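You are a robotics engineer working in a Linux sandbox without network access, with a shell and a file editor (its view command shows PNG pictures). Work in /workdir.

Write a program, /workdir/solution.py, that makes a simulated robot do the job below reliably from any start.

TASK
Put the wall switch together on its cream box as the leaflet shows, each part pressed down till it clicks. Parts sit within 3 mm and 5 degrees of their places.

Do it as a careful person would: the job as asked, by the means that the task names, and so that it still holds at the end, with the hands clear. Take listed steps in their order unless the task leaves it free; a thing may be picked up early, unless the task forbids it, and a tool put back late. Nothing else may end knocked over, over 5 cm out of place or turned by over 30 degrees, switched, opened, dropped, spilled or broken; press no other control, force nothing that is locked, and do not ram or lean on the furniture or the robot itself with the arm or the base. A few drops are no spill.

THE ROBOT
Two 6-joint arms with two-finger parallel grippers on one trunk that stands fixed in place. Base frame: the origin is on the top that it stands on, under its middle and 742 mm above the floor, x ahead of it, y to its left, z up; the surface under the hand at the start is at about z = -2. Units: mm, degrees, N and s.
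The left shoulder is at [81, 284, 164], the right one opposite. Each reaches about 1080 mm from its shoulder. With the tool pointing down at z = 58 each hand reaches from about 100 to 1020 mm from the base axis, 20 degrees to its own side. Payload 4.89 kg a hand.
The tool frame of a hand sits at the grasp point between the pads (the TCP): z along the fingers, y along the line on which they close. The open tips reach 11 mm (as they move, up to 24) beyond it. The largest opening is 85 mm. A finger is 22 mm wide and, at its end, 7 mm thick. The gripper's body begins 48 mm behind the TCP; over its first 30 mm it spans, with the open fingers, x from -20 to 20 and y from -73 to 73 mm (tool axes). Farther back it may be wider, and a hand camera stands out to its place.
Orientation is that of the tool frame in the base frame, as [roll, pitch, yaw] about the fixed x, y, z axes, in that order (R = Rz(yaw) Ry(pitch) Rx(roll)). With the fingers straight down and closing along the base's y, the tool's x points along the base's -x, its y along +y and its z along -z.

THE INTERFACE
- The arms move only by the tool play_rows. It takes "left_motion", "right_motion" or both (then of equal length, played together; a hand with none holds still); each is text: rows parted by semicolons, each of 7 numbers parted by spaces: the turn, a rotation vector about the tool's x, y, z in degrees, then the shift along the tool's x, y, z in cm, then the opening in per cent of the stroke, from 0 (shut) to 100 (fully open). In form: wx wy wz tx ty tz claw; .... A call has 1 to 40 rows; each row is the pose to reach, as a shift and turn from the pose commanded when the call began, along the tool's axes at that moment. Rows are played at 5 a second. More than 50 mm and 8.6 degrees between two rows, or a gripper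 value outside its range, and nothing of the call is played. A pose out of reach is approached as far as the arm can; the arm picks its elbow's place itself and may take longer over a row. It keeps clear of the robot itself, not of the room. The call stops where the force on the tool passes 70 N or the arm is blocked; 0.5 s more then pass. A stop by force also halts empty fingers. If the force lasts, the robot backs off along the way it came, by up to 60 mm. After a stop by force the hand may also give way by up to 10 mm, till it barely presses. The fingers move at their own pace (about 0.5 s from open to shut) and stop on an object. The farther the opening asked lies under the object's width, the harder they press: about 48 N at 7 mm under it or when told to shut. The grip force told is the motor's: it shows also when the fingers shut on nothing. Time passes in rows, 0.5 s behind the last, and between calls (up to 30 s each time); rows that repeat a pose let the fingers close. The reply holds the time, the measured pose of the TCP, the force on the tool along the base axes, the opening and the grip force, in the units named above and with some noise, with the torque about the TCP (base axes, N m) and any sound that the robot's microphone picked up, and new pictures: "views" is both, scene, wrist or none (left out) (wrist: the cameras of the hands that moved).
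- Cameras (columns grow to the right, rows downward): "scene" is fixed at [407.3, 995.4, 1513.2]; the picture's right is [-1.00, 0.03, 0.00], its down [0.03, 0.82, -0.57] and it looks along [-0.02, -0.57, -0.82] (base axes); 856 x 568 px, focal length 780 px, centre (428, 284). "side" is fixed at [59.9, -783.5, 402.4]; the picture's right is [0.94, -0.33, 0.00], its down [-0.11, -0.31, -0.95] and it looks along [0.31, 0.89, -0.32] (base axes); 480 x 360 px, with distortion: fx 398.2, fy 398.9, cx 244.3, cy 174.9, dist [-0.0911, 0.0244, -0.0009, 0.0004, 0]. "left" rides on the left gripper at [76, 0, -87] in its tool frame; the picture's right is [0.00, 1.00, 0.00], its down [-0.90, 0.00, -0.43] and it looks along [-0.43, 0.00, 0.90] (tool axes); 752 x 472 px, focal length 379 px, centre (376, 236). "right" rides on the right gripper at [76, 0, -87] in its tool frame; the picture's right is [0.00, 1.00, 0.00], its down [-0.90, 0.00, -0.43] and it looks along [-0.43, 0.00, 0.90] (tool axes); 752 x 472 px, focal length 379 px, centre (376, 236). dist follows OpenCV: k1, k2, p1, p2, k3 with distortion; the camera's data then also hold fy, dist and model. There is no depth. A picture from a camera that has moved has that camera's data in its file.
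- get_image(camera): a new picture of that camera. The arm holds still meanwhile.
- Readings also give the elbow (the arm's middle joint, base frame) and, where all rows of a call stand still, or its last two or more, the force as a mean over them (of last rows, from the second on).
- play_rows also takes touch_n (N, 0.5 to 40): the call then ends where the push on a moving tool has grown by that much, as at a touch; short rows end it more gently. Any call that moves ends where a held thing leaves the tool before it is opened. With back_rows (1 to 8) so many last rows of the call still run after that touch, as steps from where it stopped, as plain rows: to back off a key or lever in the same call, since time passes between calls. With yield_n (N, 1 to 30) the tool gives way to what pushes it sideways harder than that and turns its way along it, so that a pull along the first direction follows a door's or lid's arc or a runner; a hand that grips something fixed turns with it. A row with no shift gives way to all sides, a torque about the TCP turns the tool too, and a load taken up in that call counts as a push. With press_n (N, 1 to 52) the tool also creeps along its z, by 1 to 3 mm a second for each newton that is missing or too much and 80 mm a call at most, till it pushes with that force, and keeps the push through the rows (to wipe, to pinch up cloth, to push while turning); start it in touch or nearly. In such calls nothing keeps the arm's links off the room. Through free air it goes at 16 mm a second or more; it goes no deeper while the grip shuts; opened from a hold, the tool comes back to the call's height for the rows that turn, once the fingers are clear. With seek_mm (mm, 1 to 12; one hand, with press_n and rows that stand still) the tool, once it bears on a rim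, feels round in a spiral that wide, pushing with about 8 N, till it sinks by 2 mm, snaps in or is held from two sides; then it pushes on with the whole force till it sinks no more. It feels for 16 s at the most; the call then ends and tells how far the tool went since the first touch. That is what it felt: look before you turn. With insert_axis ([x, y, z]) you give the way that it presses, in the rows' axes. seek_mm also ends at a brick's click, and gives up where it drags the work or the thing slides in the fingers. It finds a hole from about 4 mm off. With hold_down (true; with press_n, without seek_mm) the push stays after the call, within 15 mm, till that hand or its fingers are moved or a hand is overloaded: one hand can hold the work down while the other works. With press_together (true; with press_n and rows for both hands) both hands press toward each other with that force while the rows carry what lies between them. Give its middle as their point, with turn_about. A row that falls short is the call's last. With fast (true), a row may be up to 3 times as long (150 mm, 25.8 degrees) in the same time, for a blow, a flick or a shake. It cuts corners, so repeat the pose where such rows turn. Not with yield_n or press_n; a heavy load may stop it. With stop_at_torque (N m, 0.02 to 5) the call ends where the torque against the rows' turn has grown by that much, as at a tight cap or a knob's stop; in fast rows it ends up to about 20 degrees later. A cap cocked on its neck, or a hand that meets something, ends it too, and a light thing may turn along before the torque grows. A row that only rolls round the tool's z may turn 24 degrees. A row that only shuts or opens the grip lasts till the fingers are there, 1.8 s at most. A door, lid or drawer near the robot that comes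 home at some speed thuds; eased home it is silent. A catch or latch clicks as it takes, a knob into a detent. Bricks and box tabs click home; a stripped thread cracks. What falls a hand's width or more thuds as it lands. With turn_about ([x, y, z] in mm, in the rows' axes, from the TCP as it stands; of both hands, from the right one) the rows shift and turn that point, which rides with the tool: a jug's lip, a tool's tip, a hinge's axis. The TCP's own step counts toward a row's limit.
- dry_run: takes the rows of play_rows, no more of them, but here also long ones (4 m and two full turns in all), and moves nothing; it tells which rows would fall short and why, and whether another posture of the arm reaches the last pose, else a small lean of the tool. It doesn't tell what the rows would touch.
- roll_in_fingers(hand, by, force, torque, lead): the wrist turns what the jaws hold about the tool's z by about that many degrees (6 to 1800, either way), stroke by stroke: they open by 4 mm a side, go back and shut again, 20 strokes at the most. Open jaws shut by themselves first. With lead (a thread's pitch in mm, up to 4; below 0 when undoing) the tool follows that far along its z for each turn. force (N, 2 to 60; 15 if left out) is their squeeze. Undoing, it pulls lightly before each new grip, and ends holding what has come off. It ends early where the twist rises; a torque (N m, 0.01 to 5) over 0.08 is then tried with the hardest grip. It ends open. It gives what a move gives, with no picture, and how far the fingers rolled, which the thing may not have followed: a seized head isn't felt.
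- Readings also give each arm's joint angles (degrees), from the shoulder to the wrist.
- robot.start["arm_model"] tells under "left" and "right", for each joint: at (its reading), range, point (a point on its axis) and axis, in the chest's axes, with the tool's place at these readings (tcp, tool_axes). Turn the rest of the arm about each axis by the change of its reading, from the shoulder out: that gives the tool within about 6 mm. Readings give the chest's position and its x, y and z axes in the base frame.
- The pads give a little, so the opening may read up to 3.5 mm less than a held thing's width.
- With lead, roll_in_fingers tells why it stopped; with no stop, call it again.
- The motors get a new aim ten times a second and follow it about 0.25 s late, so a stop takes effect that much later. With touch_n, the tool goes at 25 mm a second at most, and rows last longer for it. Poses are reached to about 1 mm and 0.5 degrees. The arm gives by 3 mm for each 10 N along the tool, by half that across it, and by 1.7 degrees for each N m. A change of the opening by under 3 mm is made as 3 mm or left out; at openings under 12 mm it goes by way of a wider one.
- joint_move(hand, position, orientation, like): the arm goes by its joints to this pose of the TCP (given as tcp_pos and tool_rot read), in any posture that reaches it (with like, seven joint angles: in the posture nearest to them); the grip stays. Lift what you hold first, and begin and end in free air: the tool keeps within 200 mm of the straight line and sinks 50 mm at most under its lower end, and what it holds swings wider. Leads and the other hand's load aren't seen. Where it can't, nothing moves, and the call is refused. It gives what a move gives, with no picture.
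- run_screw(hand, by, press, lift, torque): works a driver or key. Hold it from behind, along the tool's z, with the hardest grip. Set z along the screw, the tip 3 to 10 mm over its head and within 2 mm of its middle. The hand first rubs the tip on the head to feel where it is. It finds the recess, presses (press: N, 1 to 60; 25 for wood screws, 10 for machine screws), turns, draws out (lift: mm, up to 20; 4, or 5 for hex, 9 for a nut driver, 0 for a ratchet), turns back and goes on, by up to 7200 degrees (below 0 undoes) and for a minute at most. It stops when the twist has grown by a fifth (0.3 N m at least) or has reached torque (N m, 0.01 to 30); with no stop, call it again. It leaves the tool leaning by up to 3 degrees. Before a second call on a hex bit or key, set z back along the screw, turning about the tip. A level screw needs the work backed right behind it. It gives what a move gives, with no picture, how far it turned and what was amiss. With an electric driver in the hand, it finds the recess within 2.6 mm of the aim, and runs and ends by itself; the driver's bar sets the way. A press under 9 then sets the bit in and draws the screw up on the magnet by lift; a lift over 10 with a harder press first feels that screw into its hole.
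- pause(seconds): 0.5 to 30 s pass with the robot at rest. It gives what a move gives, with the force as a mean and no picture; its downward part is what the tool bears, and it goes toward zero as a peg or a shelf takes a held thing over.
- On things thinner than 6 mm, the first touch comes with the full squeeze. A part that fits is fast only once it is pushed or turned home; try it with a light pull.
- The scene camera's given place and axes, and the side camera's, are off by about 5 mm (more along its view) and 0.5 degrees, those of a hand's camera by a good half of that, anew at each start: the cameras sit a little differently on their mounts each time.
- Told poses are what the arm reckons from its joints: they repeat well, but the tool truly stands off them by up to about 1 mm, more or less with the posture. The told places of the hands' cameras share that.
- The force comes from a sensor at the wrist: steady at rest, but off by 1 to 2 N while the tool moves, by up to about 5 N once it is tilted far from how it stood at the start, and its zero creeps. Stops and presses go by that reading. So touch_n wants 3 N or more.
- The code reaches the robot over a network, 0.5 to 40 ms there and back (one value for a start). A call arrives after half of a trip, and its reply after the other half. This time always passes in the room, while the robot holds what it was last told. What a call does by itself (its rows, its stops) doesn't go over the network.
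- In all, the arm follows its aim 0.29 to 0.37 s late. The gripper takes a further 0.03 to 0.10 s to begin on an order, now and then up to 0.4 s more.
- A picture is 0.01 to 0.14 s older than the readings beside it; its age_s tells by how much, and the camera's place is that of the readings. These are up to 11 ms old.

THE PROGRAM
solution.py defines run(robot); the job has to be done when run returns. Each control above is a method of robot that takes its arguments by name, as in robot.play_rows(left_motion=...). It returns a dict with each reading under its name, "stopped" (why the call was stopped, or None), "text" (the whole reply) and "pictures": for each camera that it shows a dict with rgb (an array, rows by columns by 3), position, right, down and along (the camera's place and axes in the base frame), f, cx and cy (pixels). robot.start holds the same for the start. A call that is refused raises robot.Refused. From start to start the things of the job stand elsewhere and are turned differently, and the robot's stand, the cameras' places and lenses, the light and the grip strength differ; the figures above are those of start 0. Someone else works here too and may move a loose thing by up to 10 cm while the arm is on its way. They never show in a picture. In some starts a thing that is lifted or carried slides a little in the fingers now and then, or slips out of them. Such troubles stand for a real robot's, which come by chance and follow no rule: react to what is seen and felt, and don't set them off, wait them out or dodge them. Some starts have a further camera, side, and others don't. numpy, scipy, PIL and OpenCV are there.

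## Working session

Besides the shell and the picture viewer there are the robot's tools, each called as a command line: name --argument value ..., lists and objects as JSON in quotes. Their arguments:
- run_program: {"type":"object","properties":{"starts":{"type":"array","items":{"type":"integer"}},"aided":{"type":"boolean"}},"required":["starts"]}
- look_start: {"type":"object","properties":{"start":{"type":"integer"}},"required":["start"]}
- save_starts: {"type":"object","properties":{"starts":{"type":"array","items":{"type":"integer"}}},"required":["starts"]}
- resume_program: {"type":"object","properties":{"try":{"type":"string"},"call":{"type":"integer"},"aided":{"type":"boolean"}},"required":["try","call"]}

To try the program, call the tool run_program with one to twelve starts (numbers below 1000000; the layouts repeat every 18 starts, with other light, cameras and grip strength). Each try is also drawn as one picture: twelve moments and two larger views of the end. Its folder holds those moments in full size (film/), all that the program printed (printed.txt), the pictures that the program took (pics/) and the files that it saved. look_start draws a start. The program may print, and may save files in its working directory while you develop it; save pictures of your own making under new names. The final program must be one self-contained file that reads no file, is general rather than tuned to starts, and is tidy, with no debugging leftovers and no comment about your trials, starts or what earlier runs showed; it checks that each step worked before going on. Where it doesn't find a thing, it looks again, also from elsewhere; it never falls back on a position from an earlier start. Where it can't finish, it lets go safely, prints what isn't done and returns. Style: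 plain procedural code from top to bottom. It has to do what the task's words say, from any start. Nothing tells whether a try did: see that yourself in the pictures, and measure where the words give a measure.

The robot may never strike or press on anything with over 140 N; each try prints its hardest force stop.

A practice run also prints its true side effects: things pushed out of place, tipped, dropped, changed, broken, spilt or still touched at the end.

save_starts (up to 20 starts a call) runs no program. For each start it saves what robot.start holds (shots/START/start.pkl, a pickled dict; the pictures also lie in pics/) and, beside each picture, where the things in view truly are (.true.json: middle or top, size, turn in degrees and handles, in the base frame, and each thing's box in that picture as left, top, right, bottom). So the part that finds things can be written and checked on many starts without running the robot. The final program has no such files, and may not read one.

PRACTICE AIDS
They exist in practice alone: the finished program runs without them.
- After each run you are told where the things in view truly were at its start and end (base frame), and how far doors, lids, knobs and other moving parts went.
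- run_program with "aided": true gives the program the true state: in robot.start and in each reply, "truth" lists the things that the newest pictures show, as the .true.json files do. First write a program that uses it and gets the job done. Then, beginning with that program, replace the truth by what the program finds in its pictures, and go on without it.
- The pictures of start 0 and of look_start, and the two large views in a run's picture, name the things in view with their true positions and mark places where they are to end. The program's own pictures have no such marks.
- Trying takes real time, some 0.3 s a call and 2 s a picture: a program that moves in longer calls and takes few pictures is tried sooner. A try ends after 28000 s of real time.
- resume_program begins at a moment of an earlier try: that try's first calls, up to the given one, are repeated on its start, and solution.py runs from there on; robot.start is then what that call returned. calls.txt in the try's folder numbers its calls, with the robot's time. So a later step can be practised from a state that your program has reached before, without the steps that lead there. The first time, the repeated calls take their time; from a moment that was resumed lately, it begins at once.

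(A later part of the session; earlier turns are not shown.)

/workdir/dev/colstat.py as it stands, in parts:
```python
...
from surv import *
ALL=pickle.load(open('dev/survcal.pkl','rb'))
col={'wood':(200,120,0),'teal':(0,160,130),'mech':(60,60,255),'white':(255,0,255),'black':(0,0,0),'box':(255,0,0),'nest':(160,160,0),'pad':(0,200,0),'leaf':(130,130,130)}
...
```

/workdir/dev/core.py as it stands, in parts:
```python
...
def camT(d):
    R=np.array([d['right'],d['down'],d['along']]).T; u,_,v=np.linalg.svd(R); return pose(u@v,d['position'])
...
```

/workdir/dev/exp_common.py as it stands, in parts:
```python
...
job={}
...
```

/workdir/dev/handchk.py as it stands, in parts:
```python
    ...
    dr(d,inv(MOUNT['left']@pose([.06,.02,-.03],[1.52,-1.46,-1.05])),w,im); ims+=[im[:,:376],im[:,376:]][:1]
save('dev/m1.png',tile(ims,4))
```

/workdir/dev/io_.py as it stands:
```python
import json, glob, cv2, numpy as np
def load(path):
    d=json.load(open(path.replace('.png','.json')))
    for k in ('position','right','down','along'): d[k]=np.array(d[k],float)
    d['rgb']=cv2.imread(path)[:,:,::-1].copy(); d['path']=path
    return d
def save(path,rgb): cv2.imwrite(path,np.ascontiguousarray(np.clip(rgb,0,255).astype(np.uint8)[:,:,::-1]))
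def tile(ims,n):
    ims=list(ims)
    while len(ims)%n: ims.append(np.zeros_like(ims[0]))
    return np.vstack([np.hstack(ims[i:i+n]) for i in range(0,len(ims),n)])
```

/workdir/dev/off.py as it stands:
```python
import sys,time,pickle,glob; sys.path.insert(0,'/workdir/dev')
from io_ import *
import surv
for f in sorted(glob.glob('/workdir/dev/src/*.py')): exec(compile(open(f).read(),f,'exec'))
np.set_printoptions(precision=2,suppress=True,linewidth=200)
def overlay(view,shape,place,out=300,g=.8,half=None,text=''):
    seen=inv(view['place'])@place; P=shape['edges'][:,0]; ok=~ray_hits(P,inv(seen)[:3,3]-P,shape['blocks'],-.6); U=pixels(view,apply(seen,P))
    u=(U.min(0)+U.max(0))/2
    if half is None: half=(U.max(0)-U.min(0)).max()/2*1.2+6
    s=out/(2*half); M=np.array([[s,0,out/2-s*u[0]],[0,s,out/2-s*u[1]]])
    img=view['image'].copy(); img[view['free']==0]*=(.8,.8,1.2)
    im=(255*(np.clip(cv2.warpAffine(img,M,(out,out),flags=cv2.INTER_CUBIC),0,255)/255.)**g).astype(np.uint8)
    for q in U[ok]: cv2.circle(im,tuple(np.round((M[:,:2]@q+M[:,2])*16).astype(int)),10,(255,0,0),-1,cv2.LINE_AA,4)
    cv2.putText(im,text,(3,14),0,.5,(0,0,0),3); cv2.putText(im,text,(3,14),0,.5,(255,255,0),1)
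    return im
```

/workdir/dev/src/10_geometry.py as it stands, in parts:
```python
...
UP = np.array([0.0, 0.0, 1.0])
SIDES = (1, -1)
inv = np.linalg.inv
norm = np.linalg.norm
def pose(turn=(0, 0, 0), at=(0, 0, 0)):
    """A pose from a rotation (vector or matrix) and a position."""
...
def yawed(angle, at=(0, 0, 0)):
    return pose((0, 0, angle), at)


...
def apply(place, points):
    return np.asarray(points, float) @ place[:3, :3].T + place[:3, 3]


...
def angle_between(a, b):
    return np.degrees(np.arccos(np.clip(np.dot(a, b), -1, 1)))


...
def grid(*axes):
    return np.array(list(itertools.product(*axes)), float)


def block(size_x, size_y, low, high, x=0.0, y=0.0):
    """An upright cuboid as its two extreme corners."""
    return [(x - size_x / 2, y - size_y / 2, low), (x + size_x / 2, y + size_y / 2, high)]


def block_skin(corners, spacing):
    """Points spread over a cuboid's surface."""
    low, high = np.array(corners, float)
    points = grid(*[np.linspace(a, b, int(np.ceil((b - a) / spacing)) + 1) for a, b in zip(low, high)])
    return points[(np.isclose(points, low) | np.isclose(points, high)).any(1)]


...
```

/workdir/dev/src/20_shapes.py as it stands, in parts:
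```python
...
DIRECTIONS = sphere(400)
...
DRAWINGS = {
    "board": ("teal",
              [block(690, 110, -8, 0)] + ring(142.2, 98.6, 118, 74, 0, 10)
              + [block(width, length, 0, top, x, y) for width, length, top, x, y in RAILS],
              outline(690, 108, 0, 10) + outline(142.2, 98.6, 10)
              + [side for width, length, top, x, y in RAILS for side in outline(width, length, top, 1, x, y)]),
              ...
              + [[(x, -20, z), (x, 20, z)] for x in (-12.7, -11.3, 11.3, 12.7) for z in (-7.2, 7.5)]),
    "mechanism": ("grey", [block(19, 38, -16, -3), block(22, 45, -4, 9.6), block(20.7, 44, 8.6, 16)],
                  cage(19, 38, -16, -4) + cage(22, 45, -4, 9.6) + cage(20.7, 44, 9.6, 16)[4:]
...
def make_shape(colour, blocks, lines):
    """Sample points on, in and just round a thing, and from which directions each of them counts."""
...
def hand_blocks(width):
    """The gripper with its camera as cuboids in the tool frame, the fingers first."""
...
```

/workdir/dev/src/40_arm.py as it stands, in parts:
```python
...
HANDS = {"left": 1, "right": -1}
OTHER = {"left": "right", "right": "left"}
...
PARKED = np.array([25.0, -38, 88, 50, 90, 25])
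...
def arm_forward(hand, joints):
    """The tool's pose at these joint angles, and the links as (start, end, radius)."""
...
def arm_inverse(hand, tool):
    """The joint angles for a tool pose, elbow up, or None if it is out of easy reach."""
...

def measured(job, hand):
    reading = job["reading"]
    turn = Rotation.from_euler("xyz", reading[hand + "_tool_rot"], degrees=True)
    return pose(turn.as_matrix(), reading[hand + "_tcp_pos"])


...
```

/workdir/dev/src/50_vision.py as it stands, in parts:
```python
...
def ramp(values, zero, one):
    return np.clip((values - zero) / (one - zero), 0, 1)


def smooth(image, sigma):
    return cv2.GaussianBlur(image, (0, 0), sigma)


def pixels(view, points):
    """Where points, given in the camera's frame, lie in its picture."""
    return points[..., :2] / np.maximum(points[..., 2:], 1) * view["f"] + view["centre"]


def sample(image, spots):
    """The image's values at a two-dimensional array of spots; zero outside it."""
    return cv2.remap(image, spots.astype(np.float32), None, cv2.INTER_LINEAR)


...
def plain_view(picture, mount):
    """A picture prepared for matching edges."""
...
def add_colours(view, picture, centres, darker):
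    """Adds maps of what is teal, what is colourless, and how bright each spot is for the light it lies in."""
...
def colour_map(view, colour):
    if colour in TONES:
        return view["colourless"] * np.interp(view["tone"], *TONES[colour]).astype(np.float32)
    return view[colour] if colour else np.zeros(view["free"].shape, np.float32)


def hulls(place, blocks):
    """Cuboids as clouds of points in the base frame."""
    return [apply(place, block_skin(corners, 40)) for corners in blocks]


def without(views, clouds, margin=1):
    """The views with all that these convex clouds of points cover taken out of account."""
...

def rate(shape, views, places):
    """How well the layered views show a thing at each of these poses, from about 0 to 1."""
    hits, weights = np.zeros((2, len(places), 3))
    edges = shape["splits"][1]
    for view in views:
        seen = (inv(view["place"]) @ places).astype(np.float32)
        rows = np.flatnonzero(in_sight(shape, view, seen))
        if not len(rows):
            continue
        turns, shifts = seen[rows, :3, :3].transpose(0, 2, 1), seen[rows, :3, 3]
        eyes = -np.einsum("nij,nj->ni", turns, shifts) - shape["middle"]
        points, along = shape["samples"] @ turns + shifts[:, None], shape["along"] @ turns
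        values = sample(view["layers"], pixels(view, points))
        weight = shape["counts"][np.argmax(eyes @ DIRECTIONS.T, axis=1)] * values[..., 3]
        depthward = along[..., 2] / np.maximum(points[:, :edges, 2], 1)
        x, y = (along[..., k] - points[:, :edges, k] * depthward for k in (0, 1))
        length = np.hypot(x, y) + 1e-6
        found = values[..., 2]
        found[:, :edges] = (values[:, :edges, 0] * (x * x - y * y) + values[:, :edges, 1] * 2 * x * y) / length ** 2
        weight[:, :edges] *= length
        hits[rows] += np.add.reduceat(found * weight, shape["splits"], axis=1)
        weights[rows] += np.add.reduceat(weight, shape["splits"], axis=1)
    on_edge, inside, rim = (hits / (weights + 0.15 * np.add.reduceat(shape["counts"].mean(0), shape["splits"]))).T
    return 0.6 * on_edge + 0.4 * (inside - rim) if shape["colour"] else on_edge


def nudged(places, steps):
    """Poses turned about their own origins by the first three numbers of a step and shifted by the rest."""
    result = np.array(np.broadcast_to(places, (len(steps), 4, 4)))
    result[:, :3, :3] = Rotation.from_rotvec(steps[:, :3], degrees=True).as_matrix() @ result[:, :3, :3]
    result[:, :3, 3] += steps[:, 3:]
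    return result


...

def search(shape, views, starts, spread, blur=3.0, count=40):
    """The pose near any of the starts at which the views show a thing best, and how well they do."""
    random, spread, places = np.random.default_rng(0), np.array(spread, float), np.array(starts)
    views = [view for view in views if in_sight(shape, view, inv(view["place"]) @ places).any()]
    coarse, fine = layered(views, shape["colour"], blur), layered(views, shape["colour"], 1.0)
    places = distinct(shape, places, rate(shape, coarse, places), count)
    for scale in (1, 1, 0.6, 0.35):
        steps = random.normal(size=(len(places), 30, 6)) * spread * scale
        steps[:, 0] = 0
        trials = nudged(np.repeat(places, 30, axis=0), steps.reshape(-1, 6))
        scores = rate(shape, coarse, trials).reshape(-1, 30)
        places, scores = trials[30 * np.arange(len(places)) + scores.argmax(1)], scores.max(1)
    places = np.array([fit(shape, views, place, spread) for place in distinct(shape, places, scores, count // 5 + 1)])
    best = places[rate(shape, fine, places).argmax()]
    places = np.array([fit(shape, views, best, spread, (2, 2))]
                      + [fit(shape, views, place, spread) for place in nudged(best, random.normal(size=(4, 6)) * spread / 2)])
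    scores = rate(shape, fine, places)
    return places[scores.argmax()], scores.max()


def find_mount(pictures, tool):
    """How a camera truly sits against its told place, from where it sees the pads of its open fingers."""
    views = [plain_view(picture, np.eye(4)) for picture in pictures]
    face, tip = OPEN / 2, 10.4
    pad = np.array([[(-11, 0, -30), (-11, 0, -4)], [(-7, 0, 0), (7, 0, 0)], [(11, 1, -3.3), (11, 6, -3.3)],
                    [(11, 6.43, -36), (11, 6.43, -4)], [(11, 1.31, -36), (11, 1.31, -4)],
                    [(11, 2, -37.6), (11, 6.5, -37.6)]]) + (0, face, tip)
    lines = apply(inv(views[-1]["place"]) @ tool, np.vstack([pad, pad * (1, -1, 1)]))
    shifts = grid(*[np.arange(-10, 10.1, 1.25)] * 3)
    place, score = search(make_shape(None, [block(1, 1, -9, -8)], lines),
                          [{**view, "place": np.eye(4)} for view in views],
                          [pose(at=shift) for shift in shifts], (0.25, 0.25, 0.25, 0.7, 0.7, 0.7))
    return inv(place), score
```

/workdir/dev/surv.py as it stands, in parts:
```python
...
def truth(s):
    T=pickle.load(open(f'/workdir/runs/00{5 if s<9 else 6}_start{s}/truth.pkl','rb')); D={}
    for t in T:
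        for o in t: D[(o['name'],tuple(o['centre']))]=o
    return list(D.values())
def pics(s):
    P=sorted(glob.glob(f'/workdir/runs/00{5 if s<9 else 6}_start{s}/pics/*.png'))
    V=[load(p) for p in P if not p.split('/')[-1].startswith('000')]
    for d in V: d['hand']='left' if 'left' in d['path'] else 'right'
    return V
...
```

```bash
cd /workdir && sed -i 's/np.arange(-10, 10.1, 1.25)/np.arange(-12.5, 12.6, 1.25)/' dev/src/50_vision.py && cat >> dev/src/20_shapes.py <<'E'


SHAPES = {kind: make_shape(*drawing) for kind, drawing in DRAWINGS.items()}

# The robot's fixed parts: the plates under the arms, and the foot, plate and post of the mast between them.
STAND = [(np.eye(4), [block(202, 194, -12, 1, 60, 420 * s) for s in SIDES]
          + [block(110, 62, -12, 50), block(62, 110, -12, 50), block(90, 90, -12, 86), block(146, 56, 82, 108)]),
         (pose((0, -15, 0), (0, 0, 100)), [block(40, 40, 0, 900)])]
E
cat > dev/src/60_finding.py <<'E'


# ---------------------------------------------------------------- finding the things

# The ways each part may come to rest, as turns from upright; the likelier ones are named more often.
MODULE_RESTS = [(0, 0, 0)] * 2 + [(0, 90, 0)] * 4 + [(90, 0, 0), (180, 0, 0)]
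RESTS = {"cover": [(0, 0, 0)], "frame": [(0, 0, 0)], "outlet": MODULE_RESTS, "mechanism": MODULE_RESTS,
         "rocker": [(0, 0, 0)] * 3 + [(0, 35, 0), (25, 0, 0), (0, 90, 0), (180, 0, 0)]}
SURE = 0.45


def link_cloud(start, end, radius):
    """Points round a link of an arm."""
    return (np.linspace(start, end, 8)[:, None] + (radius + 4) * DIRECTIONS[::8]).reshape(-1, 3)


def make_view(job, hand, reading):
    """A hand camera's picture, calibrated, with its colours sorted and the robot itself blanked out."""
    picture = reading["pictures"][hand]
    view = plain_view(picture, job["mount"][hand])
    add_colours(view, picture, *job["colours"][hand])
    clouds = hulls(tool_pose(reading, hand), hand_blocks(reading[hand + "_gripper_width"])[:-4])
    clouds += [cloud for place, blocks in STAND for cloud in hulls(place, blocks)]
    clouds += [link_cloud(*link) for arm in HANDS for link in arm_forward(arm, joints_of(reading, arm))[1]]
    return without([view], clouds)[0]


def clouds_of(things):
    return [cloud for kind, place in things for cloud in hulls(place, SHAPES[kind]["blocks"])]


def scattered(place, spread, count):
    """Poses spread evenly, by so much either way, round one."""
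    return nudged(place, np.random.default_rng(0).uniform(-1, 1, (count, 6)) * spread)


def find_board(views):
    starts = scattered(yawed(-90, (220, -20, 3)), (0, 0, 28, 100, 190, 8), 12000)
    rough = search(SHAPES["board"], views, starts, (0, 0, 1, 4, 8, 3), 8)[0]
    return search(SHAPES["board"], views, scattered(rough, (0, 0, 1, 4, 20, 6), 2000), (0, 0, 0.3, 2, 2, 2))


def find_leaflet(job, views):
    foot = yawed(-90, (370, -20, job["bench"] + 5.5)) @ pose((60, 0, 0))
    rough = search(SHAPES["leaflet"], views, scattered(foot, (0, 0, 35, 110, 220, 0), 9000), (0, 0, 1, 4, 8, 0), 8)[0]
    return search(SHAPES["leaflet"], views, scattered(rough, (0, 0, 1, 5, 20, 0), 1000), (0, 0, 0.3, 2, 2, 0))


def hunt(job, kind, views):
    """The pose anywhere on the bench at which the views best show a part of this kind, and how well they do."""
    shape, random, count = SHAPES[kind], np.random.default_rng(0), 7000
    xs, ys = np.arange(-20, 560, 3), np.arange(-600, 600, 3)
    spots = grid(xs, ys, [job["bench"] + 20])
    sums = np.zeros((len(xs), len(ys), 2), np.float32)
    for view in views:
        where = pixels(view, apply(inv(view["place"]), spots)).reshape(len(xs), len(ys), 2)
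        sums += sample(np.dstack([colour_map(view, shape["colour"]) * view["free"], view["free"]]), where)
    likely = smooth(sums[..., 0] / (sums[..., 1] + 0.3), shape["radius"] / 9).ravel().astype(float) ** 3 + 1e-12
    rests = np.array([pose(turn) for turn in RESTS[kind]])[random.integers(len(RESTS[kind]), size=count)]
    starts = nudged(rests, random.normal(size=(count, 6)) * (1, 1, 0, 0, 0, 0) * 200 / shape["radius"])
    starts = nudged(starts, random.uniform(-180, 180, (count, 6)) * (0, 0, 1, 0, 0, 0))
    starts[:, :2, 3] = spots[random.choice(len(spots), count, p=likely / likely.sum()), :2]
    starts[:, 2, 3] = job["bench"] + random.uniform(0, 9, count) - (starts[:, 2, :3] @ shape["corners"].T).min(1)
    lean = 150 / shape["radius"]
    return search(shape, views, starts, (lean, lean, lean, 2, 2, 2))
E
python - <<'E'
p='/workdir/dev/src/40_arm.py'; s=open(p).read()
i=s.index('def measured(job, hand):')
s=s[:i]+'''def tool_pose(reading, hand):
    turn = Rotation.from_euler("xyz", reading[hand + "_tool_rot"], degrees=True)
    return pose(turn.as_matrix(), reading[hand + "_tcp_pos"])


def joints_of(reading, hand):
    return np.delete(reading[hand + "_joint angles"], 2)
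'''
open('/workdir/dev/old_40_arm.py','w').write(open(p).read())
open(p,'w').write(s)
E
cat >> dev/off.py <<'E'
def fake_reading(d,w=85.2):
    h=d['hand']; T=surv.camT(d)@inv(surv.MOUNT[h]); q=arm_inverse(h,T)
    return {'pictures':{h:d},h+'_tool_rot':Rotation.from_matrix(T[:3,:3]).as_euler('xyz',degrees=True),h+'_tcp_pos':T[:3,3],h+'_gripper_width':w,h+'_joint angles':np.insert(q,2,0),OTHER[h]+'_joint angles':np.insert(PARKED,2,0)}
NAME={'cover':'cover plate','frame':'support frame','outlet':'slim outlet insert','mechanism':'switch mechanism','rocker':'rocker key','box':'surface box','board':'wall switch board','leaflet':'wall switch leaflet'}
def bestview(V,p):
    def sc(v):
        Q=apply(inv(v['place']),p[:3,3]); u=pixels(v,Q); return -norm(Q)+1000*float(sample(cv2.erode(v['free'],np.ones((15,15))),u[None,None])[0,0])
    return max(V,key=sc)
E
cat > dev/t_find.py <<'E'
exec(open('/workdir/dev/off.py').read())
R=pickle.load(open('dev/survcal.pkl','rb')); ims=[]; OUT={}
for s in map(int,sys.argv[1:]):
    t0=time.time(); job={'mount':{h:R[s,h][0] for h in HANDS},'colours':{h:R[s,h][1] for h in HANDS}}
    V=V0=[make_view(job,d['hand'],fake_reading(d)) for d in surv.pics(s)]; T=surv.truth(s); msg=f'{s}: '
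    def rep(kind,p,sc,off=(0,0,0)):
        global msg
        c=apply(p,off); o=min([o for o in T if o['name']==NAME[kind]],key=lambda o:norm(c-o['centre']))
        e=norm(c-o['centre']); tl=angle_between(p[:3,2],UP)-o['tilt']-(60 if kind=='leaflet' else 0)
        msg+=f"{kind[:3]} {sc:.2f} {e:.1f}/{tl:.0f}{'!!' if e>3 or abs(tl)>6 else ''} | "
    B,sc=find_board(V); rep('board',B,sc,(0,0,1)); job['bench']=B[2,3]-8
    X,sc=search(SHAPES['box'],V,[B@pose(at=(0,0,36))],(0,0,.5,1,1,1),2,1); rep('box',X,sc,(0,0,-18)); V=without(V,clouds_of([('box',X)]))
    L,sc=find_leaflet(job,V); rep('leaflet',L,sc,(0,158.2,-20)); V=without(V,clouds_of([('leaflet',L)]),3)
    parts=[]
    for kind in ('cover','frame','outlet','mechanism','mechanism','rocker','rocker'):
        p,sc=hunt(job,kind,V); rep(kind,p,sc); ims.append(overlay(bestview(V0,p),SHAPES[kind],p,220,text=f'{s} {kind} {sc:.2f}')); V=without(V,clouds_of([(kind,p)])); parts.append((kind,p))
    msg+=' extra '+' '.join('%.2f'%hunt(job,k,V)[1] for k in RESTS) if len(sys.argv)<8 else ''
    print(msg,round(time.time()-t0),flush=True); OUT[s]=dict(board=B,box=X,leaflet=L,parts=parts)
save('dev/m1.png',tile(ims,7))
if len(OUT)==18: pickle.dump(OUT,open('dev/scenes.pkl','wb'))
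E
python dev/t_find.py 0 1 7 16 17
```

```text
0: boa 0.54 1.4/0 | box 0.55 0.5/0 | lea 0.59 1.5/-0 | cov 0.77 2.5/-1 | fra 0.72 1.5/0 | out 0.68 0.5/-1 | mec 0.63 1.2/-1 | mec 0.62 0.9/-2 | roc 0.75 2.1/1 | roc 0.72 2.0/1 |  extra 0.52 0.41 0.46 0.49 0.50 32
1: boa 0.63 1.1/0 | box 0.74 1.5/0 | lea 0.66 1.5/-0 | cov 0.82 0.9/-0 | fra 0.74 2.2/1 | out 0.69 1.7/1 | mec 0.68 1.3/-3 | mec 0.61 1.6/-1 | roc 0.83 1.3/-0 | roc 0.80 1.3/1 |  extra 0.51 0.37 0.53 0.38 0.60 34
7: boa 0.58 1.6/0 | box 0.60 2.2/0 | lea 0.67 3.0/-0 | cov 0.83 2.2/1 | fra 0.69 1.0/0 | out 0.70 0.6/1 | mec 0.65 1.7/0 | mec 0.59 2.6/-5 | roc 0.73 1.8/1 | roc 0.75 2.4/5 |  extra 0.34 0.38 0.42 0.45 0.52 29
16: boa 0.66 1.0/0 | box 0.77 0.9/0 | lea 0.77 0.7/0 | cov 0.82 1.3/-0 | fra 0.67 1.4/0 | out 0.76 1.5/-1 | mec 0.72 1.5/2 | mec 0.69 1.3/2 | roc 0.81 1.9/1 | roc 0.81 0.6/-0 |  extra 0.35 0.31 0.51 0.50 0.68 31
17: boa 0.62 0.6/0 | box 0.70 2.0/0 | lea 0.72 0.7/-0 | cov 0.78 1.0/0 | fra 0.69 1.1/0 | out 0.73 0.9/1 | mec 0.59 1.3/1 | mec 0.60 1.2/-0 | roc 0.79 0.7/-0 | roc 0.77 1.1/3 |  extra 0.59 0.39 0.51 0.37 0.55 32
```

```bash
cd /workdir && python - <<'E'
s=open('dev/t_find.py').read()
s=s.replace("""    msg+=' extra '+' '.join('%.2f'%hunt(job,k,V)[1] for k in RESTS) if len(sys.argv)<8 else ''
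""","""    for kind in RESTS:
        p,sc=hunt(job,kind,V); msg+=' %.2f'%sc; ext.append(overlay(bestview(V,p),SHAPES[kind],p,260,text=f'{s} {kind[:3]} {sc:.2f} {p[:3,3].astype(int)}'))
""").replace("OUT={}","OUT={}; ext=[]")+"save('dev/m2.png',tile(ext,5))\n"
open('dev/t_find.py','w').write(s)
E
python dev/t_find.py 0 1 16 17 >/dev/null
```

```text
(no output)
```

View /workdir/dev/m2.png

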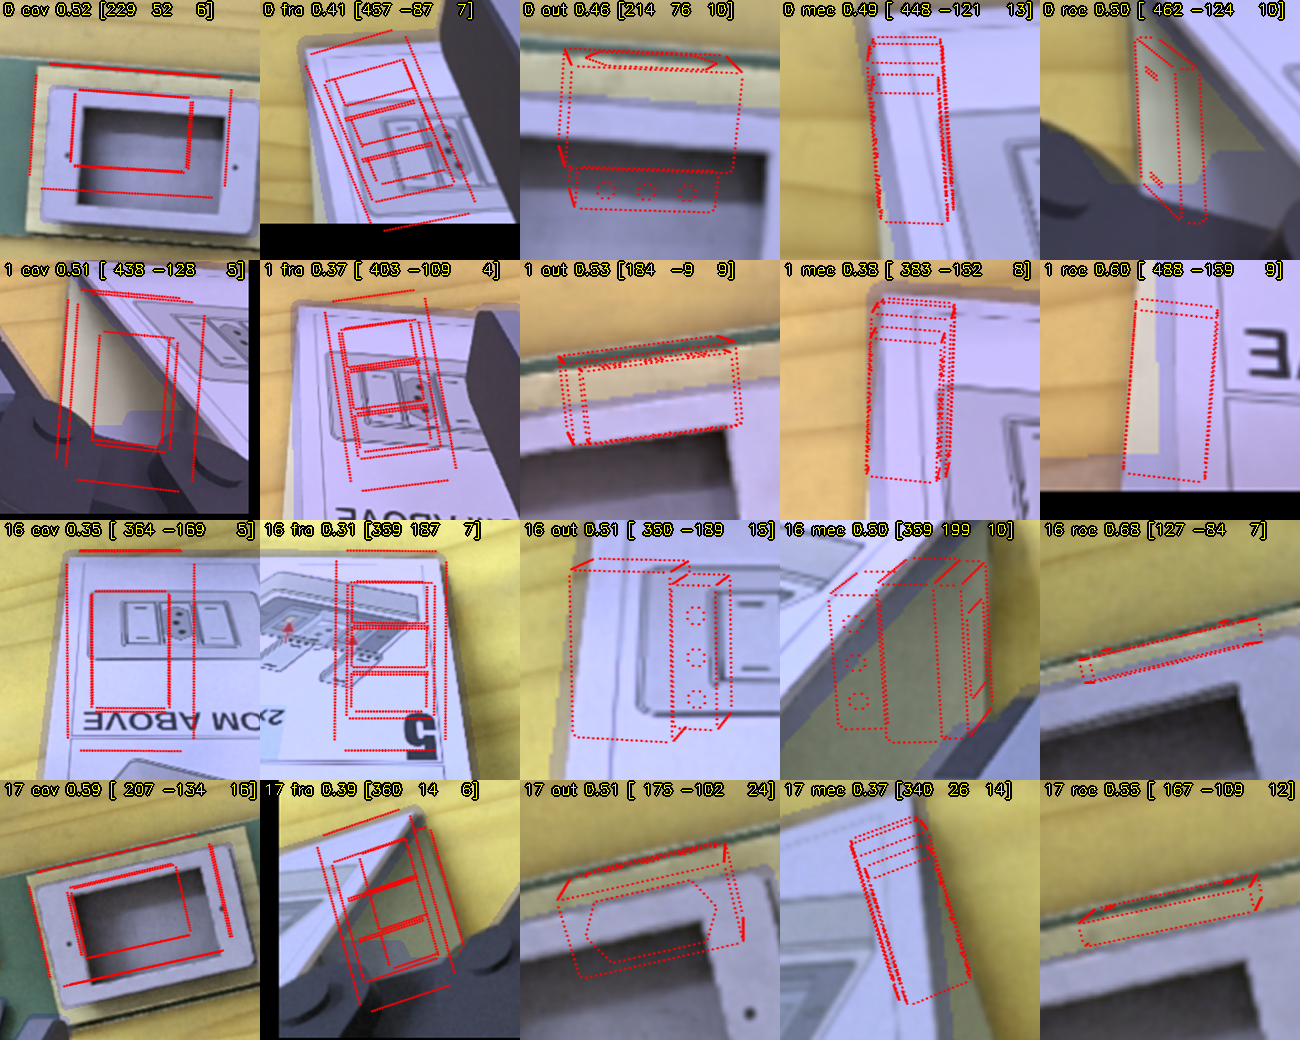

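```bash
cd /workdir && python - <<'E'
p='dev/src/50_vision.py'; s=open(p).read()
s=s.replace('''def rate(shape, views, places):
    """How well the layered views show a thing at each of these poses, from about 0 to 1."""
    hits, weights = np.zeros((2, len(places), 3))
''','''def rate(shape, views, places, whole=False):
    """How well the layered views show a thing at each pose, from 0 to 1; with whole, most of it must be in sight."""
    hits, weights = np.zeros((2, len(places), 3))
    share = np.zeros(len(places))
''')
s=s.replace('''        weights[rows] += np.add.reduceat(weight, shape["splits"], axis=1)
''','''        weights[rows] += np.add.reduceat(weight, shape["splits"], axis=1)
        share[rows] = np.maximum(share[rows], values[..., 3].mean(1))
''')
s=s.replace('''    return 0.6 * on_edge + 0.4 * (inside - rim) if shape["colour"] else on_edge
''','''    scores = 0.6 * on_edge + 0.4 * (inside - rim) if shape["colour"] else on_edge
    return scores * ramp(share, 0.1, 0.7) if whole else scores
''')
s=s.replace('blur=3.0, count=40):','blur=3.0, count=40, whole=False):')
for a in ('rate(shape, coarse, places','rate(shape, coarse, trials','rate(shape, fine, places'): s=s.replace(a+')',a+', whole)')
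open(p,'w').write(s)
p='dev/src/60_finding.py'; s=open(p).read()
s=s.replace('(lean, lean, lean, 2, 2, 2))','(lean, lean, lean, 2, 2, 2), whole=True)')
s=s.replace('''def scattered(''','''def fixed_clouds(board, leaflet):
    """The nest round the box, and the leaflet with the stand behind it."""
    stand = apply(leaflet @ pose((-60, 0, 0)), block_skin(block(424, 200, -6, 0, y=100), 40))
    return hulls(board, SHAPES["board"]["blocks"][1:5]) + [np.vstack(clouds_of([("leaflet", leaflet)]) + [stand])]


def scattered(''')
open(p,'w').write(s)
s=open('dev/t_find.py').read()
s=s.replace("clouds_of([('leaflet',L)]),3)","fixed_clouds(B,L))")
s=s.replace("save('dev/m1.png',tile(ims,7))","save('dev/m1.png',tile(ims[:63],7))")
open('dev/t_find.py','w').write(s)
E
timeout 570 python dev/t_find.py $(seq 0 17)
```

```text
0: boa 0.54 1.4/0 | box 0.55 0.5/0 | lea 0.59 1.5/-0 | cov 0.77 2.5/-1 | fra 0.72 1.5/0 | out 0.68 0.5/-0 | mec 0.63 1.2/-1 | mec 0.62 1.1/-2 | roc 0.75 2.1/2 | roc 0.72 2.0/1 |  0.24 0.14 0.28 0.32 0.44 37
1: boa 0.63 1.1/0 | box 0.74 1.5/0 | lea 0.66 1.5/-0 | cov 0.82 0.9/-0 | fra 0.74 2.2/1 | out 0.70 1.7/1 | mec 0.68 1.3/-3 | mec 0.61 1.6/-1 | roc 0.83 1.3/-0 | roc 0.80 1.3/1 |  0.25 0.16 0.24 0.22 0.41 36
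2: boa 0.61 1.0/0 | box 0.78 0.9/0 | lea 0.76 1.4/-0 | cov 0.76 0.8/1 | fra 0.67 1.5/0 | out 0.73 1.5/1 | mec 0.71 1.4/1 | mec 0.68 1.9/-1 | roc 0.83 0.7/0 | roc 0.83 1.1/1 |  0.28 0.20 0.39 0.26 0.53 33
3: boa 0.58 3.2/0!! | box 0.75 2.8/0 | lea 0.71 2.4/-0 | cov 0.74 0.6/-1 | fra 0.69 1.7/1 | out 0.74 3.4/1!! | mec 0.69 2.3/-1 | mec 0.56 2.0/0 | roc 0.79 8.2/179!! | roc 0.77 6.4/174!! |  0.31 0.16 0.24 0.21 0.43 34
4: boa 0.67 0.4/0 | box 0.80 0.8/0 | lea 0.79 0.6/0 | cov 0.77 0.5/0 | fra 0.75 0.8/-1 | out 0.74 0.6/0 | mec 0.72 0.5/-1 | mec 0.70 0.8/-1 | roc 0.85 0.8/1 | roc 0.84 1.4/1 |  0.22 0.12 0.20 0.23 0.34 37
5: boa 0.64 0.9/0 | box 0.74 0.7/0 | lea 0.75 1.3/0 | cov 0.80 1.0/-0 | fra 0.76 2.0/0 | out 0.73 2.0/-0 | mec 0.74 1.1/1 | mec 0.72 0.7/-1 | roc 0.83 1.3/0 | roc 0.80 1.5/1 |  0.20 0.17 0.18 0.30 0.32 35
6: boa 0.63 0.7/0 | box 0.72 1.2/0 | lea 0.75 0.6/0 | cov 0.84 0.9/-0 | fra 0.78 1.0/-0 | out 0.74 2.1/0 | mec 0.74 2.2/0 | mec 0.70 0.7/1 | roc 0.74 1.4/3 | roc 0.74 4.7/177!! |  0.28 0.17 0.29 0.24 0.54 32
7: boa 0.58 1.6/0 | box 0.60 2.2/0 | lea 0.67 3.0/-0 | cov 0.83 2.2/1 | fra 0.69 1.0/0 | out 0.70 0.6/1 | mec 0.65 1.7/0 | mec 0.58 2.4/-1 | roc 0.75 2.3/5 | roc 0.73 1.8/1 |  0.24 0.15 0.21 0.24 0.37 29
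8: boa 0.61 1.8/0 | box 0.78 2.2/0 | lea 0.77 1.5/0 | cov 0.80 2.1/-0 | fra 0.65 2.1/2 | out 0.72 1.7/1 | mec 0.70 1.2/0 | mec 0.69 1.9/2 | roc 0.82 1.9/1 | roc 0.82 1.8/0 |  0.35 0.16 0.31 0.25 0.46 31
9: boa 0.56 2.4/0 | box 0.63 1.3/0 | lea 0.66 1.3/-0 | cov 0.81 1.8/-0 | fra 0.71 1.1/1 | out 0.64 1.7/5 | mec 0.58 1.3/-2 | mec 0.57 1.1/-6 | roc 0.84 2.0/3 | roc 0.83 2.0/1 |  0.26 0.16 0.21 0.20 0.34 30
10: boa 0.56 1.1/0 | box 0.78 0.9/0 | lea 0.75 0.8/0 | cov 0.76 1.9/-1 | fra 0.68 1.1/1 | out 0.72 1.2/2 | mec 0.72 1.4/3 | mec 0.67 1.2/1 | roc 0.81 6.9/137!! | roc 0.79 1.3/0 |  0.30 0.24 0.35 0.44 0.39 32
11: boa 0.58 1.5/0 | box 0.69 1.2/0 | lea 0.68 0.6/-0 | cov 0.79 2.0/0 | fra 0.73 0.5/1 | out 0.65 0.4/-1 | mec 0.68 0.7/0 | mec 0.60 0.5/1 | roc 0.76 1.9/2 | roc 0.72 1.1/1 |  0.30 0.15 0.32 0.26 0.50 33
12: boa 0.59 0.8/0 | box 0.78 1.0/0 | lea 0.74 2.0/0 | cov 0.79 1.1/1 | fra 0.72 0.8/1 | out 0.71 1.4/1 | mec 0.73 1.6/-2 | mec 0.72 1.4/1 | roc 0.77 0.9/0 | roc 0.76 1.1/0 |  0.25 0.20 0.21 0.20 0.38 36
13: boa 0.61 1.3/0 | box 0.72 1.4/0 | lea 0.77 1.6/0 | cov 0.80 1.3/0 | fra 0.76 0.7/-0 | out 0.67 1.1/-0 | mec 0.68 1.6/-1 | mec 0.65 0.8/-1 | roc 0.81 1.7/1 | roc 0.79 6.1/179!! |  0.22 0.15 0.49 0.40 0.45 33
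14: boa 0.61 1.8/0 | box 0.73 1.7/0 | lea 0.74 1.6/0 | cov 0.82 1.9/-0 | fra 0.73 0.9/1 | out 0.71 1.1/-1 | mec 0.73 2.3/-1 | mec 0.62 0.7/2 | roc 0.83 1.4/1 | roc 0.81 0.9/0 |  0.30 0.16 0.28 0.21 0.49 36
15: boa 0.57 0.8/0 | box 0.75 1.1/0 | lea 0.70 1.1/-0 | cov 0.80 1.1/0 | fra 0.71 0.9/1 | out 0.74 1.7/1 | mec 0.64 0.9/1 | mec 0.64 0.9/1 | roc 0.82 1.6/1 | roc 0.79 1.1/1 |  0.28 0.16 0.28 0.30 0.41 36
```

```bash
cd /workdir && cat runs/009_start15/printed.txt | cut -c1-150 | head -70; grep -n "fall short" runs/003_start0/printed.txt | cut -c1-900; tail -3 runs/003_start0/printed.txt | head -1 | cut -c1-600
```

```text
touch [309.7, 338.9, 31.6] [179.9, 0.1, 160.0] [-0.1, 0.1, 0.0] 37.7 0.0  
grip [309.7, 338.9, 31.7] [179.9, 0.1, 160.0] [-0.3, -0.4, 0.1] 25.7 56.3  
lifted [309.4, 338.5, 101.2] [179.9, 0.1, 160.0] [-0.1, -0.2, -0.6] 25.7 55.4  
seated tcp z 53.86888476051033
touch [250.3, 44.7, 64.4] [-179.8, 0.0, 168.8] [-0.2, 0.0, -0.1] 25.2 56.2   the force on the tool changed
  press [250.5, 44.5, 61.6] [-179.9, 0.0, 168.8] [0.1, -0.2, -0.1] 25.2 55.6  
  press [250.2, 44.7, 58.5] [-179.9, 0.0, 168.8] [0.0, 0.2, 0.2] 25.2 56.0  
  press [250.0, 44.7, 56.5] [-179.9, 0.0, 168.8] [0.1, -0.3, 0.2] 25.2 55.8  
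  press [250.5, 45.0, 55.9] [-179.9, -0.1, 168.8] [-0.3, -0.7, 6.5] 25.2 55.6  
  press [250.7, 45.4, 55.8] [-179.9, -0.1, 168.9] [-1.6, -2.4, 13.0] 25.2 55.9  
  press [250.9, 45.4, 55.7] [-180.0, -0.1, 168.9] [-3.1, -1.4, 20.6] 25.2 55.0  
  press [251.0, 45.5, 55.6] [179.9, -0.1, 169.0] [-1.7, -3.1, 27.6] 25.2 55.4  
  off [250.1, 44.5, 63.4] [-180.0, -0.1, 168.9] [-0.2, 0.2, -0.8] 25.2 56.0  
grip [250.1, 44.5, 63.4] [-180.0, -0.1, 168.9] [-0.1, 0.2, -0.6] 35.3 0.1  
touch [267.5, 234.5, 43.5] [179.8, -0.1, -98.1] [-0.1, -0.3, 0.4] 57.1 0.0  
grip [267.5, 234.5, 43.7] [179.8, -0.1, -98.1] [0.2, -0.1, 0.2] 44.9 55.8  
lifted [267.3, 234.5, 113.9] [179.8, -0.1, -98.1] [0.0, -0.2, -0.9] 44.9 55.8  
seated tcp z 55.700298164322
touch [255.2, 68.4, 62.4] [179.9, -0.1, -100.9] [0.1, 0.0, 1.6] 44.9 55.6   the force on the tool changed
grip [255.2, 68.4, 62.4] [179.9, -0.1, -100.9] [-0.1, -0.2, 0.3] 54.7 0.0  
grip [255.2, 68.0, 82.3] [179.9, -0.1, -100.9] [0.3, -0.1, -0.7] 0.0 42.7  
touch [255.4, 68.4, 72.6] [179.9, -0.1, -100.9] [-0.1, -0.1, 1.6] 0.0 47.0   the force on the tool changed
  press [255.5, 68.6, 72.4] [179.9, -0.1, -100.9] [-0.6, -0.8, 7.7] 0.0 47.1  
  press [255.4, 68.4, 72.2] [180.0, 0.1, -100.9] [0.1, -0.2, 14.5] 0.0 46.6  
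  press [255.3, 69.0, 71.6] [180.0, -0.2, -100.9] [-0.6, -3.2, 21.4] 0.0 46.2  
  press [255.5, 69.0, 71.4] [-180.0, 0.0, -100.9] [-1.4, -2.8, 27.3] 0.0 46.8  
  press [255.4, 69.0, 69.8] [-180.0, 0.0, -100.9] [-3.2, -4.6, 31.9] 0.0 47.1 snap, snap 
  off [255.3, 67.9, 70.2] [179.9, -0.1, -100.9] [0.3, 0.0, 0.5] 0.0 42.3  
grip [255.3, 68.1, 70.2] [179.9, -0.1, -100.9] [0.2, -0.1, 0.1] 0.0 42.5  
touch [211.4, -65.5, 29.7] [-180.0, 0.1, -100.9] [-0.2, -0.2, 0.3] 57.1 0.1  
grip [211.4, -65.6, 29.9] [-180.0, 0.2, -100.9] [0.1, -0.1, 0.6] 44.4 45.0  
lifted [211.3, -65.7, 100.0] [-180.0, 0.2, -100.9] [0.3, -0.2, -0.5] 44.4 44.9  
seated tcp z 67.70029816432199
touch [255.4, 68.1, 73.6] [-180.0, 0.2, -100.9] [0.0, 0.0, -1.3] 44.4 44.9 snap  the force on the tool changed
  press [255.4, 68.2, 71.1] [-180.0, 0.2, -100.9] [-0.5, -0.6, 0.6] 44.4 44.9  
  press [255.4, 68.3, 71.0] [-180.0, 0.2, -100.9] [-1.3, -1.8, 7.5] 44.4 44.8  
  press [255.5, 68.5, 70.9] [-180.0, 0.3, -100.9] [-2.4, -3.7, 15.0] 44.4 44.6  
  press [255.5, 68.6, 70.9] [-179.9, 0.3, -100.8] [-1.1, -5.8, 22.6] 44.4 45.3  
  press [255.5, 68.6, 70.8] [180.0, 0.4, -100.8] [-2.1, -4.3, 29.5] 44.4 44.9  
  press [255.6, 68.8, 69.4] [-179.9, 0.6, -100.8] [-3.2, -4.9, 34.1] 44.4 45.4  
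  press [255.8, 69.0, 67.6] [180.0, 0.5, -100.7] [-3.5, -6.1, 37.5] 44.4 45.0  
  off [255.0, 68.0, 72.2] [-180.0, 0.2, -100.9] [0.2, -0.2, -1.4] 44.4 44.6  
grip [255.1, 68.0, 72.2] [-180.0, 0.2, -100.9] [0.0, -0.2, -0.4] 55.2 0.1  
touch [230.2, -258.9, 21.4] [-180.0, 0.0, -156.0] [-0.7, 0.0, 0.7] 85.2 0.1  
grip [230.2, -258.9, 21.9] [-179.9, 0.0, -156.0] [-0.7, 0.4, 0.9] 74.4 55.3  
lifted [230.3, -259.6, 92.2] [-180.0, 0.0, -156.0] [-0.5, -0.1, -0.7] 74.4 55.7  
seated tcp z 53.752418445332516
touch [250.4, 44.8, 60.9] [-179.9, 0.1, 79.2] [-0.2, 0.5, -0.1] 74.4 55.8  the force on the tool changed 
  press [250.3, 44.9, 59.6] [-179.7, 0.5, 79.2] [-0.5, 0.7, 3.3] 74.4 55.9  
  press [250.4, 44.6, 58.7] [-179.5, 0.5, 79.2] [-1.0, 2.8, 9.3] 74.4 56.0  
  press [250.5, 44.5, 56.9] [-179.6, 0.5, 79.2] [-1.5, 3.1, 12.7] 73.9 55.8  
  press [250.7, 44.3, 56.6] [-179.5, 0.4, 79.2] [-2.4, 3.8, 18.9] 73.9 55.7  
  press [250.4, 44.6, 55.1] [-179.4, 0.5, 79.3] [-4.5, 2.5, 23.7] 73.9 55.4 snap 
  off [250.0, 44.6, 59.6] [-179.8, 0.0, 79.3] [-1.6, 0.0, -2.3] 73.9 55.9  
grip [250.0, 44.6, 59.6] [-179.8, 0.1, 78.8] [-0.1, -0.5, -0.4] 83.5 0.2  
50:{'stopped': None, 'text': 'left hand would fall short: row 1 (row 1: the arm would meet the other arm; short by 120.0 mm and 0.0 degrees; no clear posture reaches the last pose from here)', 'left hand would fall short': 'row 1 (row 1: the arm would meet the other arm; short by 120.0 mm and 0.0 degrees; no clear posture reaches the last pose from here)', 'truth': [{'name': 'support frame', 'centre': [296.0, 321.0, 14.0], 'size': [104.0, 58.0, 16.0], 'yaw': -21.0, 'tilt': 0, 'foot_top_z': [6.0, 22.0]}, {'name': 'switch mechanism', 'centre': [339.0, 81.0, 9.0], 'size': [22.0, 45.0, 32.0], 'yaw': 1.0, 'tilt': 90, 'foot_top_z': [-2.0, 20.0]},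 {'name': 'switch mechanism', 'centre': [302.0, 222.0, 17.0], 'size': [22.0, 45.0, 32.0], 'yaw': -75.0, 'tilt': 90, 'foot_top_z': [6.0, 28.0]}, {'name': 'slim outlet insert', 'centre': [197.0, 208.0, 16.0], 'size': [22.0, 45.0, 39.0], 'yaw': 176.0, 'ti
51:{'stopped': None, 'text': "left hand would fall short: row 1 (row 1: the arm would meet the robot's body; short by 106.0 mm and 0.0 degrees; no clear posture reaches the last pose from here)", 'left hand would fall short': "row 1 (row 1: the arm would meet the robot's body; short by 106.0 mm and 0.0 degrees; no clear posture reaches the last pose from here)", 'truth': [{'name': 'support frame', 'centre': [296.0, 321.0, 14.0], 'size': [104.0, 58.0, 16.0], 'yaw': -21.0, 'tilt': 0, 'foot_top_z': [6.0, 22.0]}, {'name': 'switch mechanism', 'centre': [339.0, 81.0, 9.0], 'size': [22.0, 45.0, 32.0], 'yaw': 1.0, 'tilt': 90, 'foot_top_z': [-2.0, 20.0]}, {'name': 'switch mechanism', 'centre': [302.0, 222.0, 17.0], 'size': [22.0, 45.0, 32.0], 'yaw': -75.0, 'tilt': 90, 'foot_top_z': [6.0, 28.0]}, {'name': 'slim outlet insert', 'centre': [197.0, 208.0, 16.0], 'size': [22.0, 45.0, 39.0], 'yaw': 176.
52:{'stopped': None, 'text': "left hand would fall short: row 1, 2 (row 1: the arm would meet the robot's body; short by 34.0 mm and 0.0 degrees; no clear posture reaches the last pose from here; it does with the tool turned by [-21.0, 21.0, 0.0] degrees about the base axes)", 'left hand would fall short': "row 1, 2 (row 1: the arm would meet the robot's body; short by 34.0 mm and 0.0 degrees; no clear posture reaches the last pose from here; it does with the tool turned by [-21.0, 21.0, 0.0] degrees about the base axes)", 'truth': [{'name': 'support frame', 'centre': [296.0, 321.0, 14.0], 'size': [104.0, 58.0, 16.0], 'yaw': -21.0, 'tilt':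 0, 'foot_top_z': [6.0, 22.0]}, {'name': 'switch mechanism', 'centre': [339.0, 81.0, 9.0], 'size': [22.0, 45.0, 32.0], 'yaw': 1.0, 'tilt': 90, 'foot_top_z': [-2.0, 20.0]}, {'name': 'switch mechanism', 'centre': [302.0, 222.0, 17.0], 'size': [22.0, 45.0,
{'stopped': None, 'text': 'left hand would fall short: row 1 (row 1: the arm would meet the other arm; short by 120.0 mm and 0.0 degrees; no clear posture reaches the last pose from here)', 'left hand would fall short': 'row 1 (row 1: the arm would meet the other arm; short by 120.0 mm and 0.0 degrees; no clear posture reaches the last pose from here)', 'truth': [{'name': 'support frame', 'centre': [296.0, 321.0, 14.0], 'size': [104.0, 58.0, 16.0], 'yaw': -21.0, 'tilt': 0, 'foot_top_z': [6.0, 22.0]}, {'name': 'switch mechanism', 'centre': [339.0, 81.0, 9.0], 'size': [22.0, 45.0, 32.0], 'yaw': 
```

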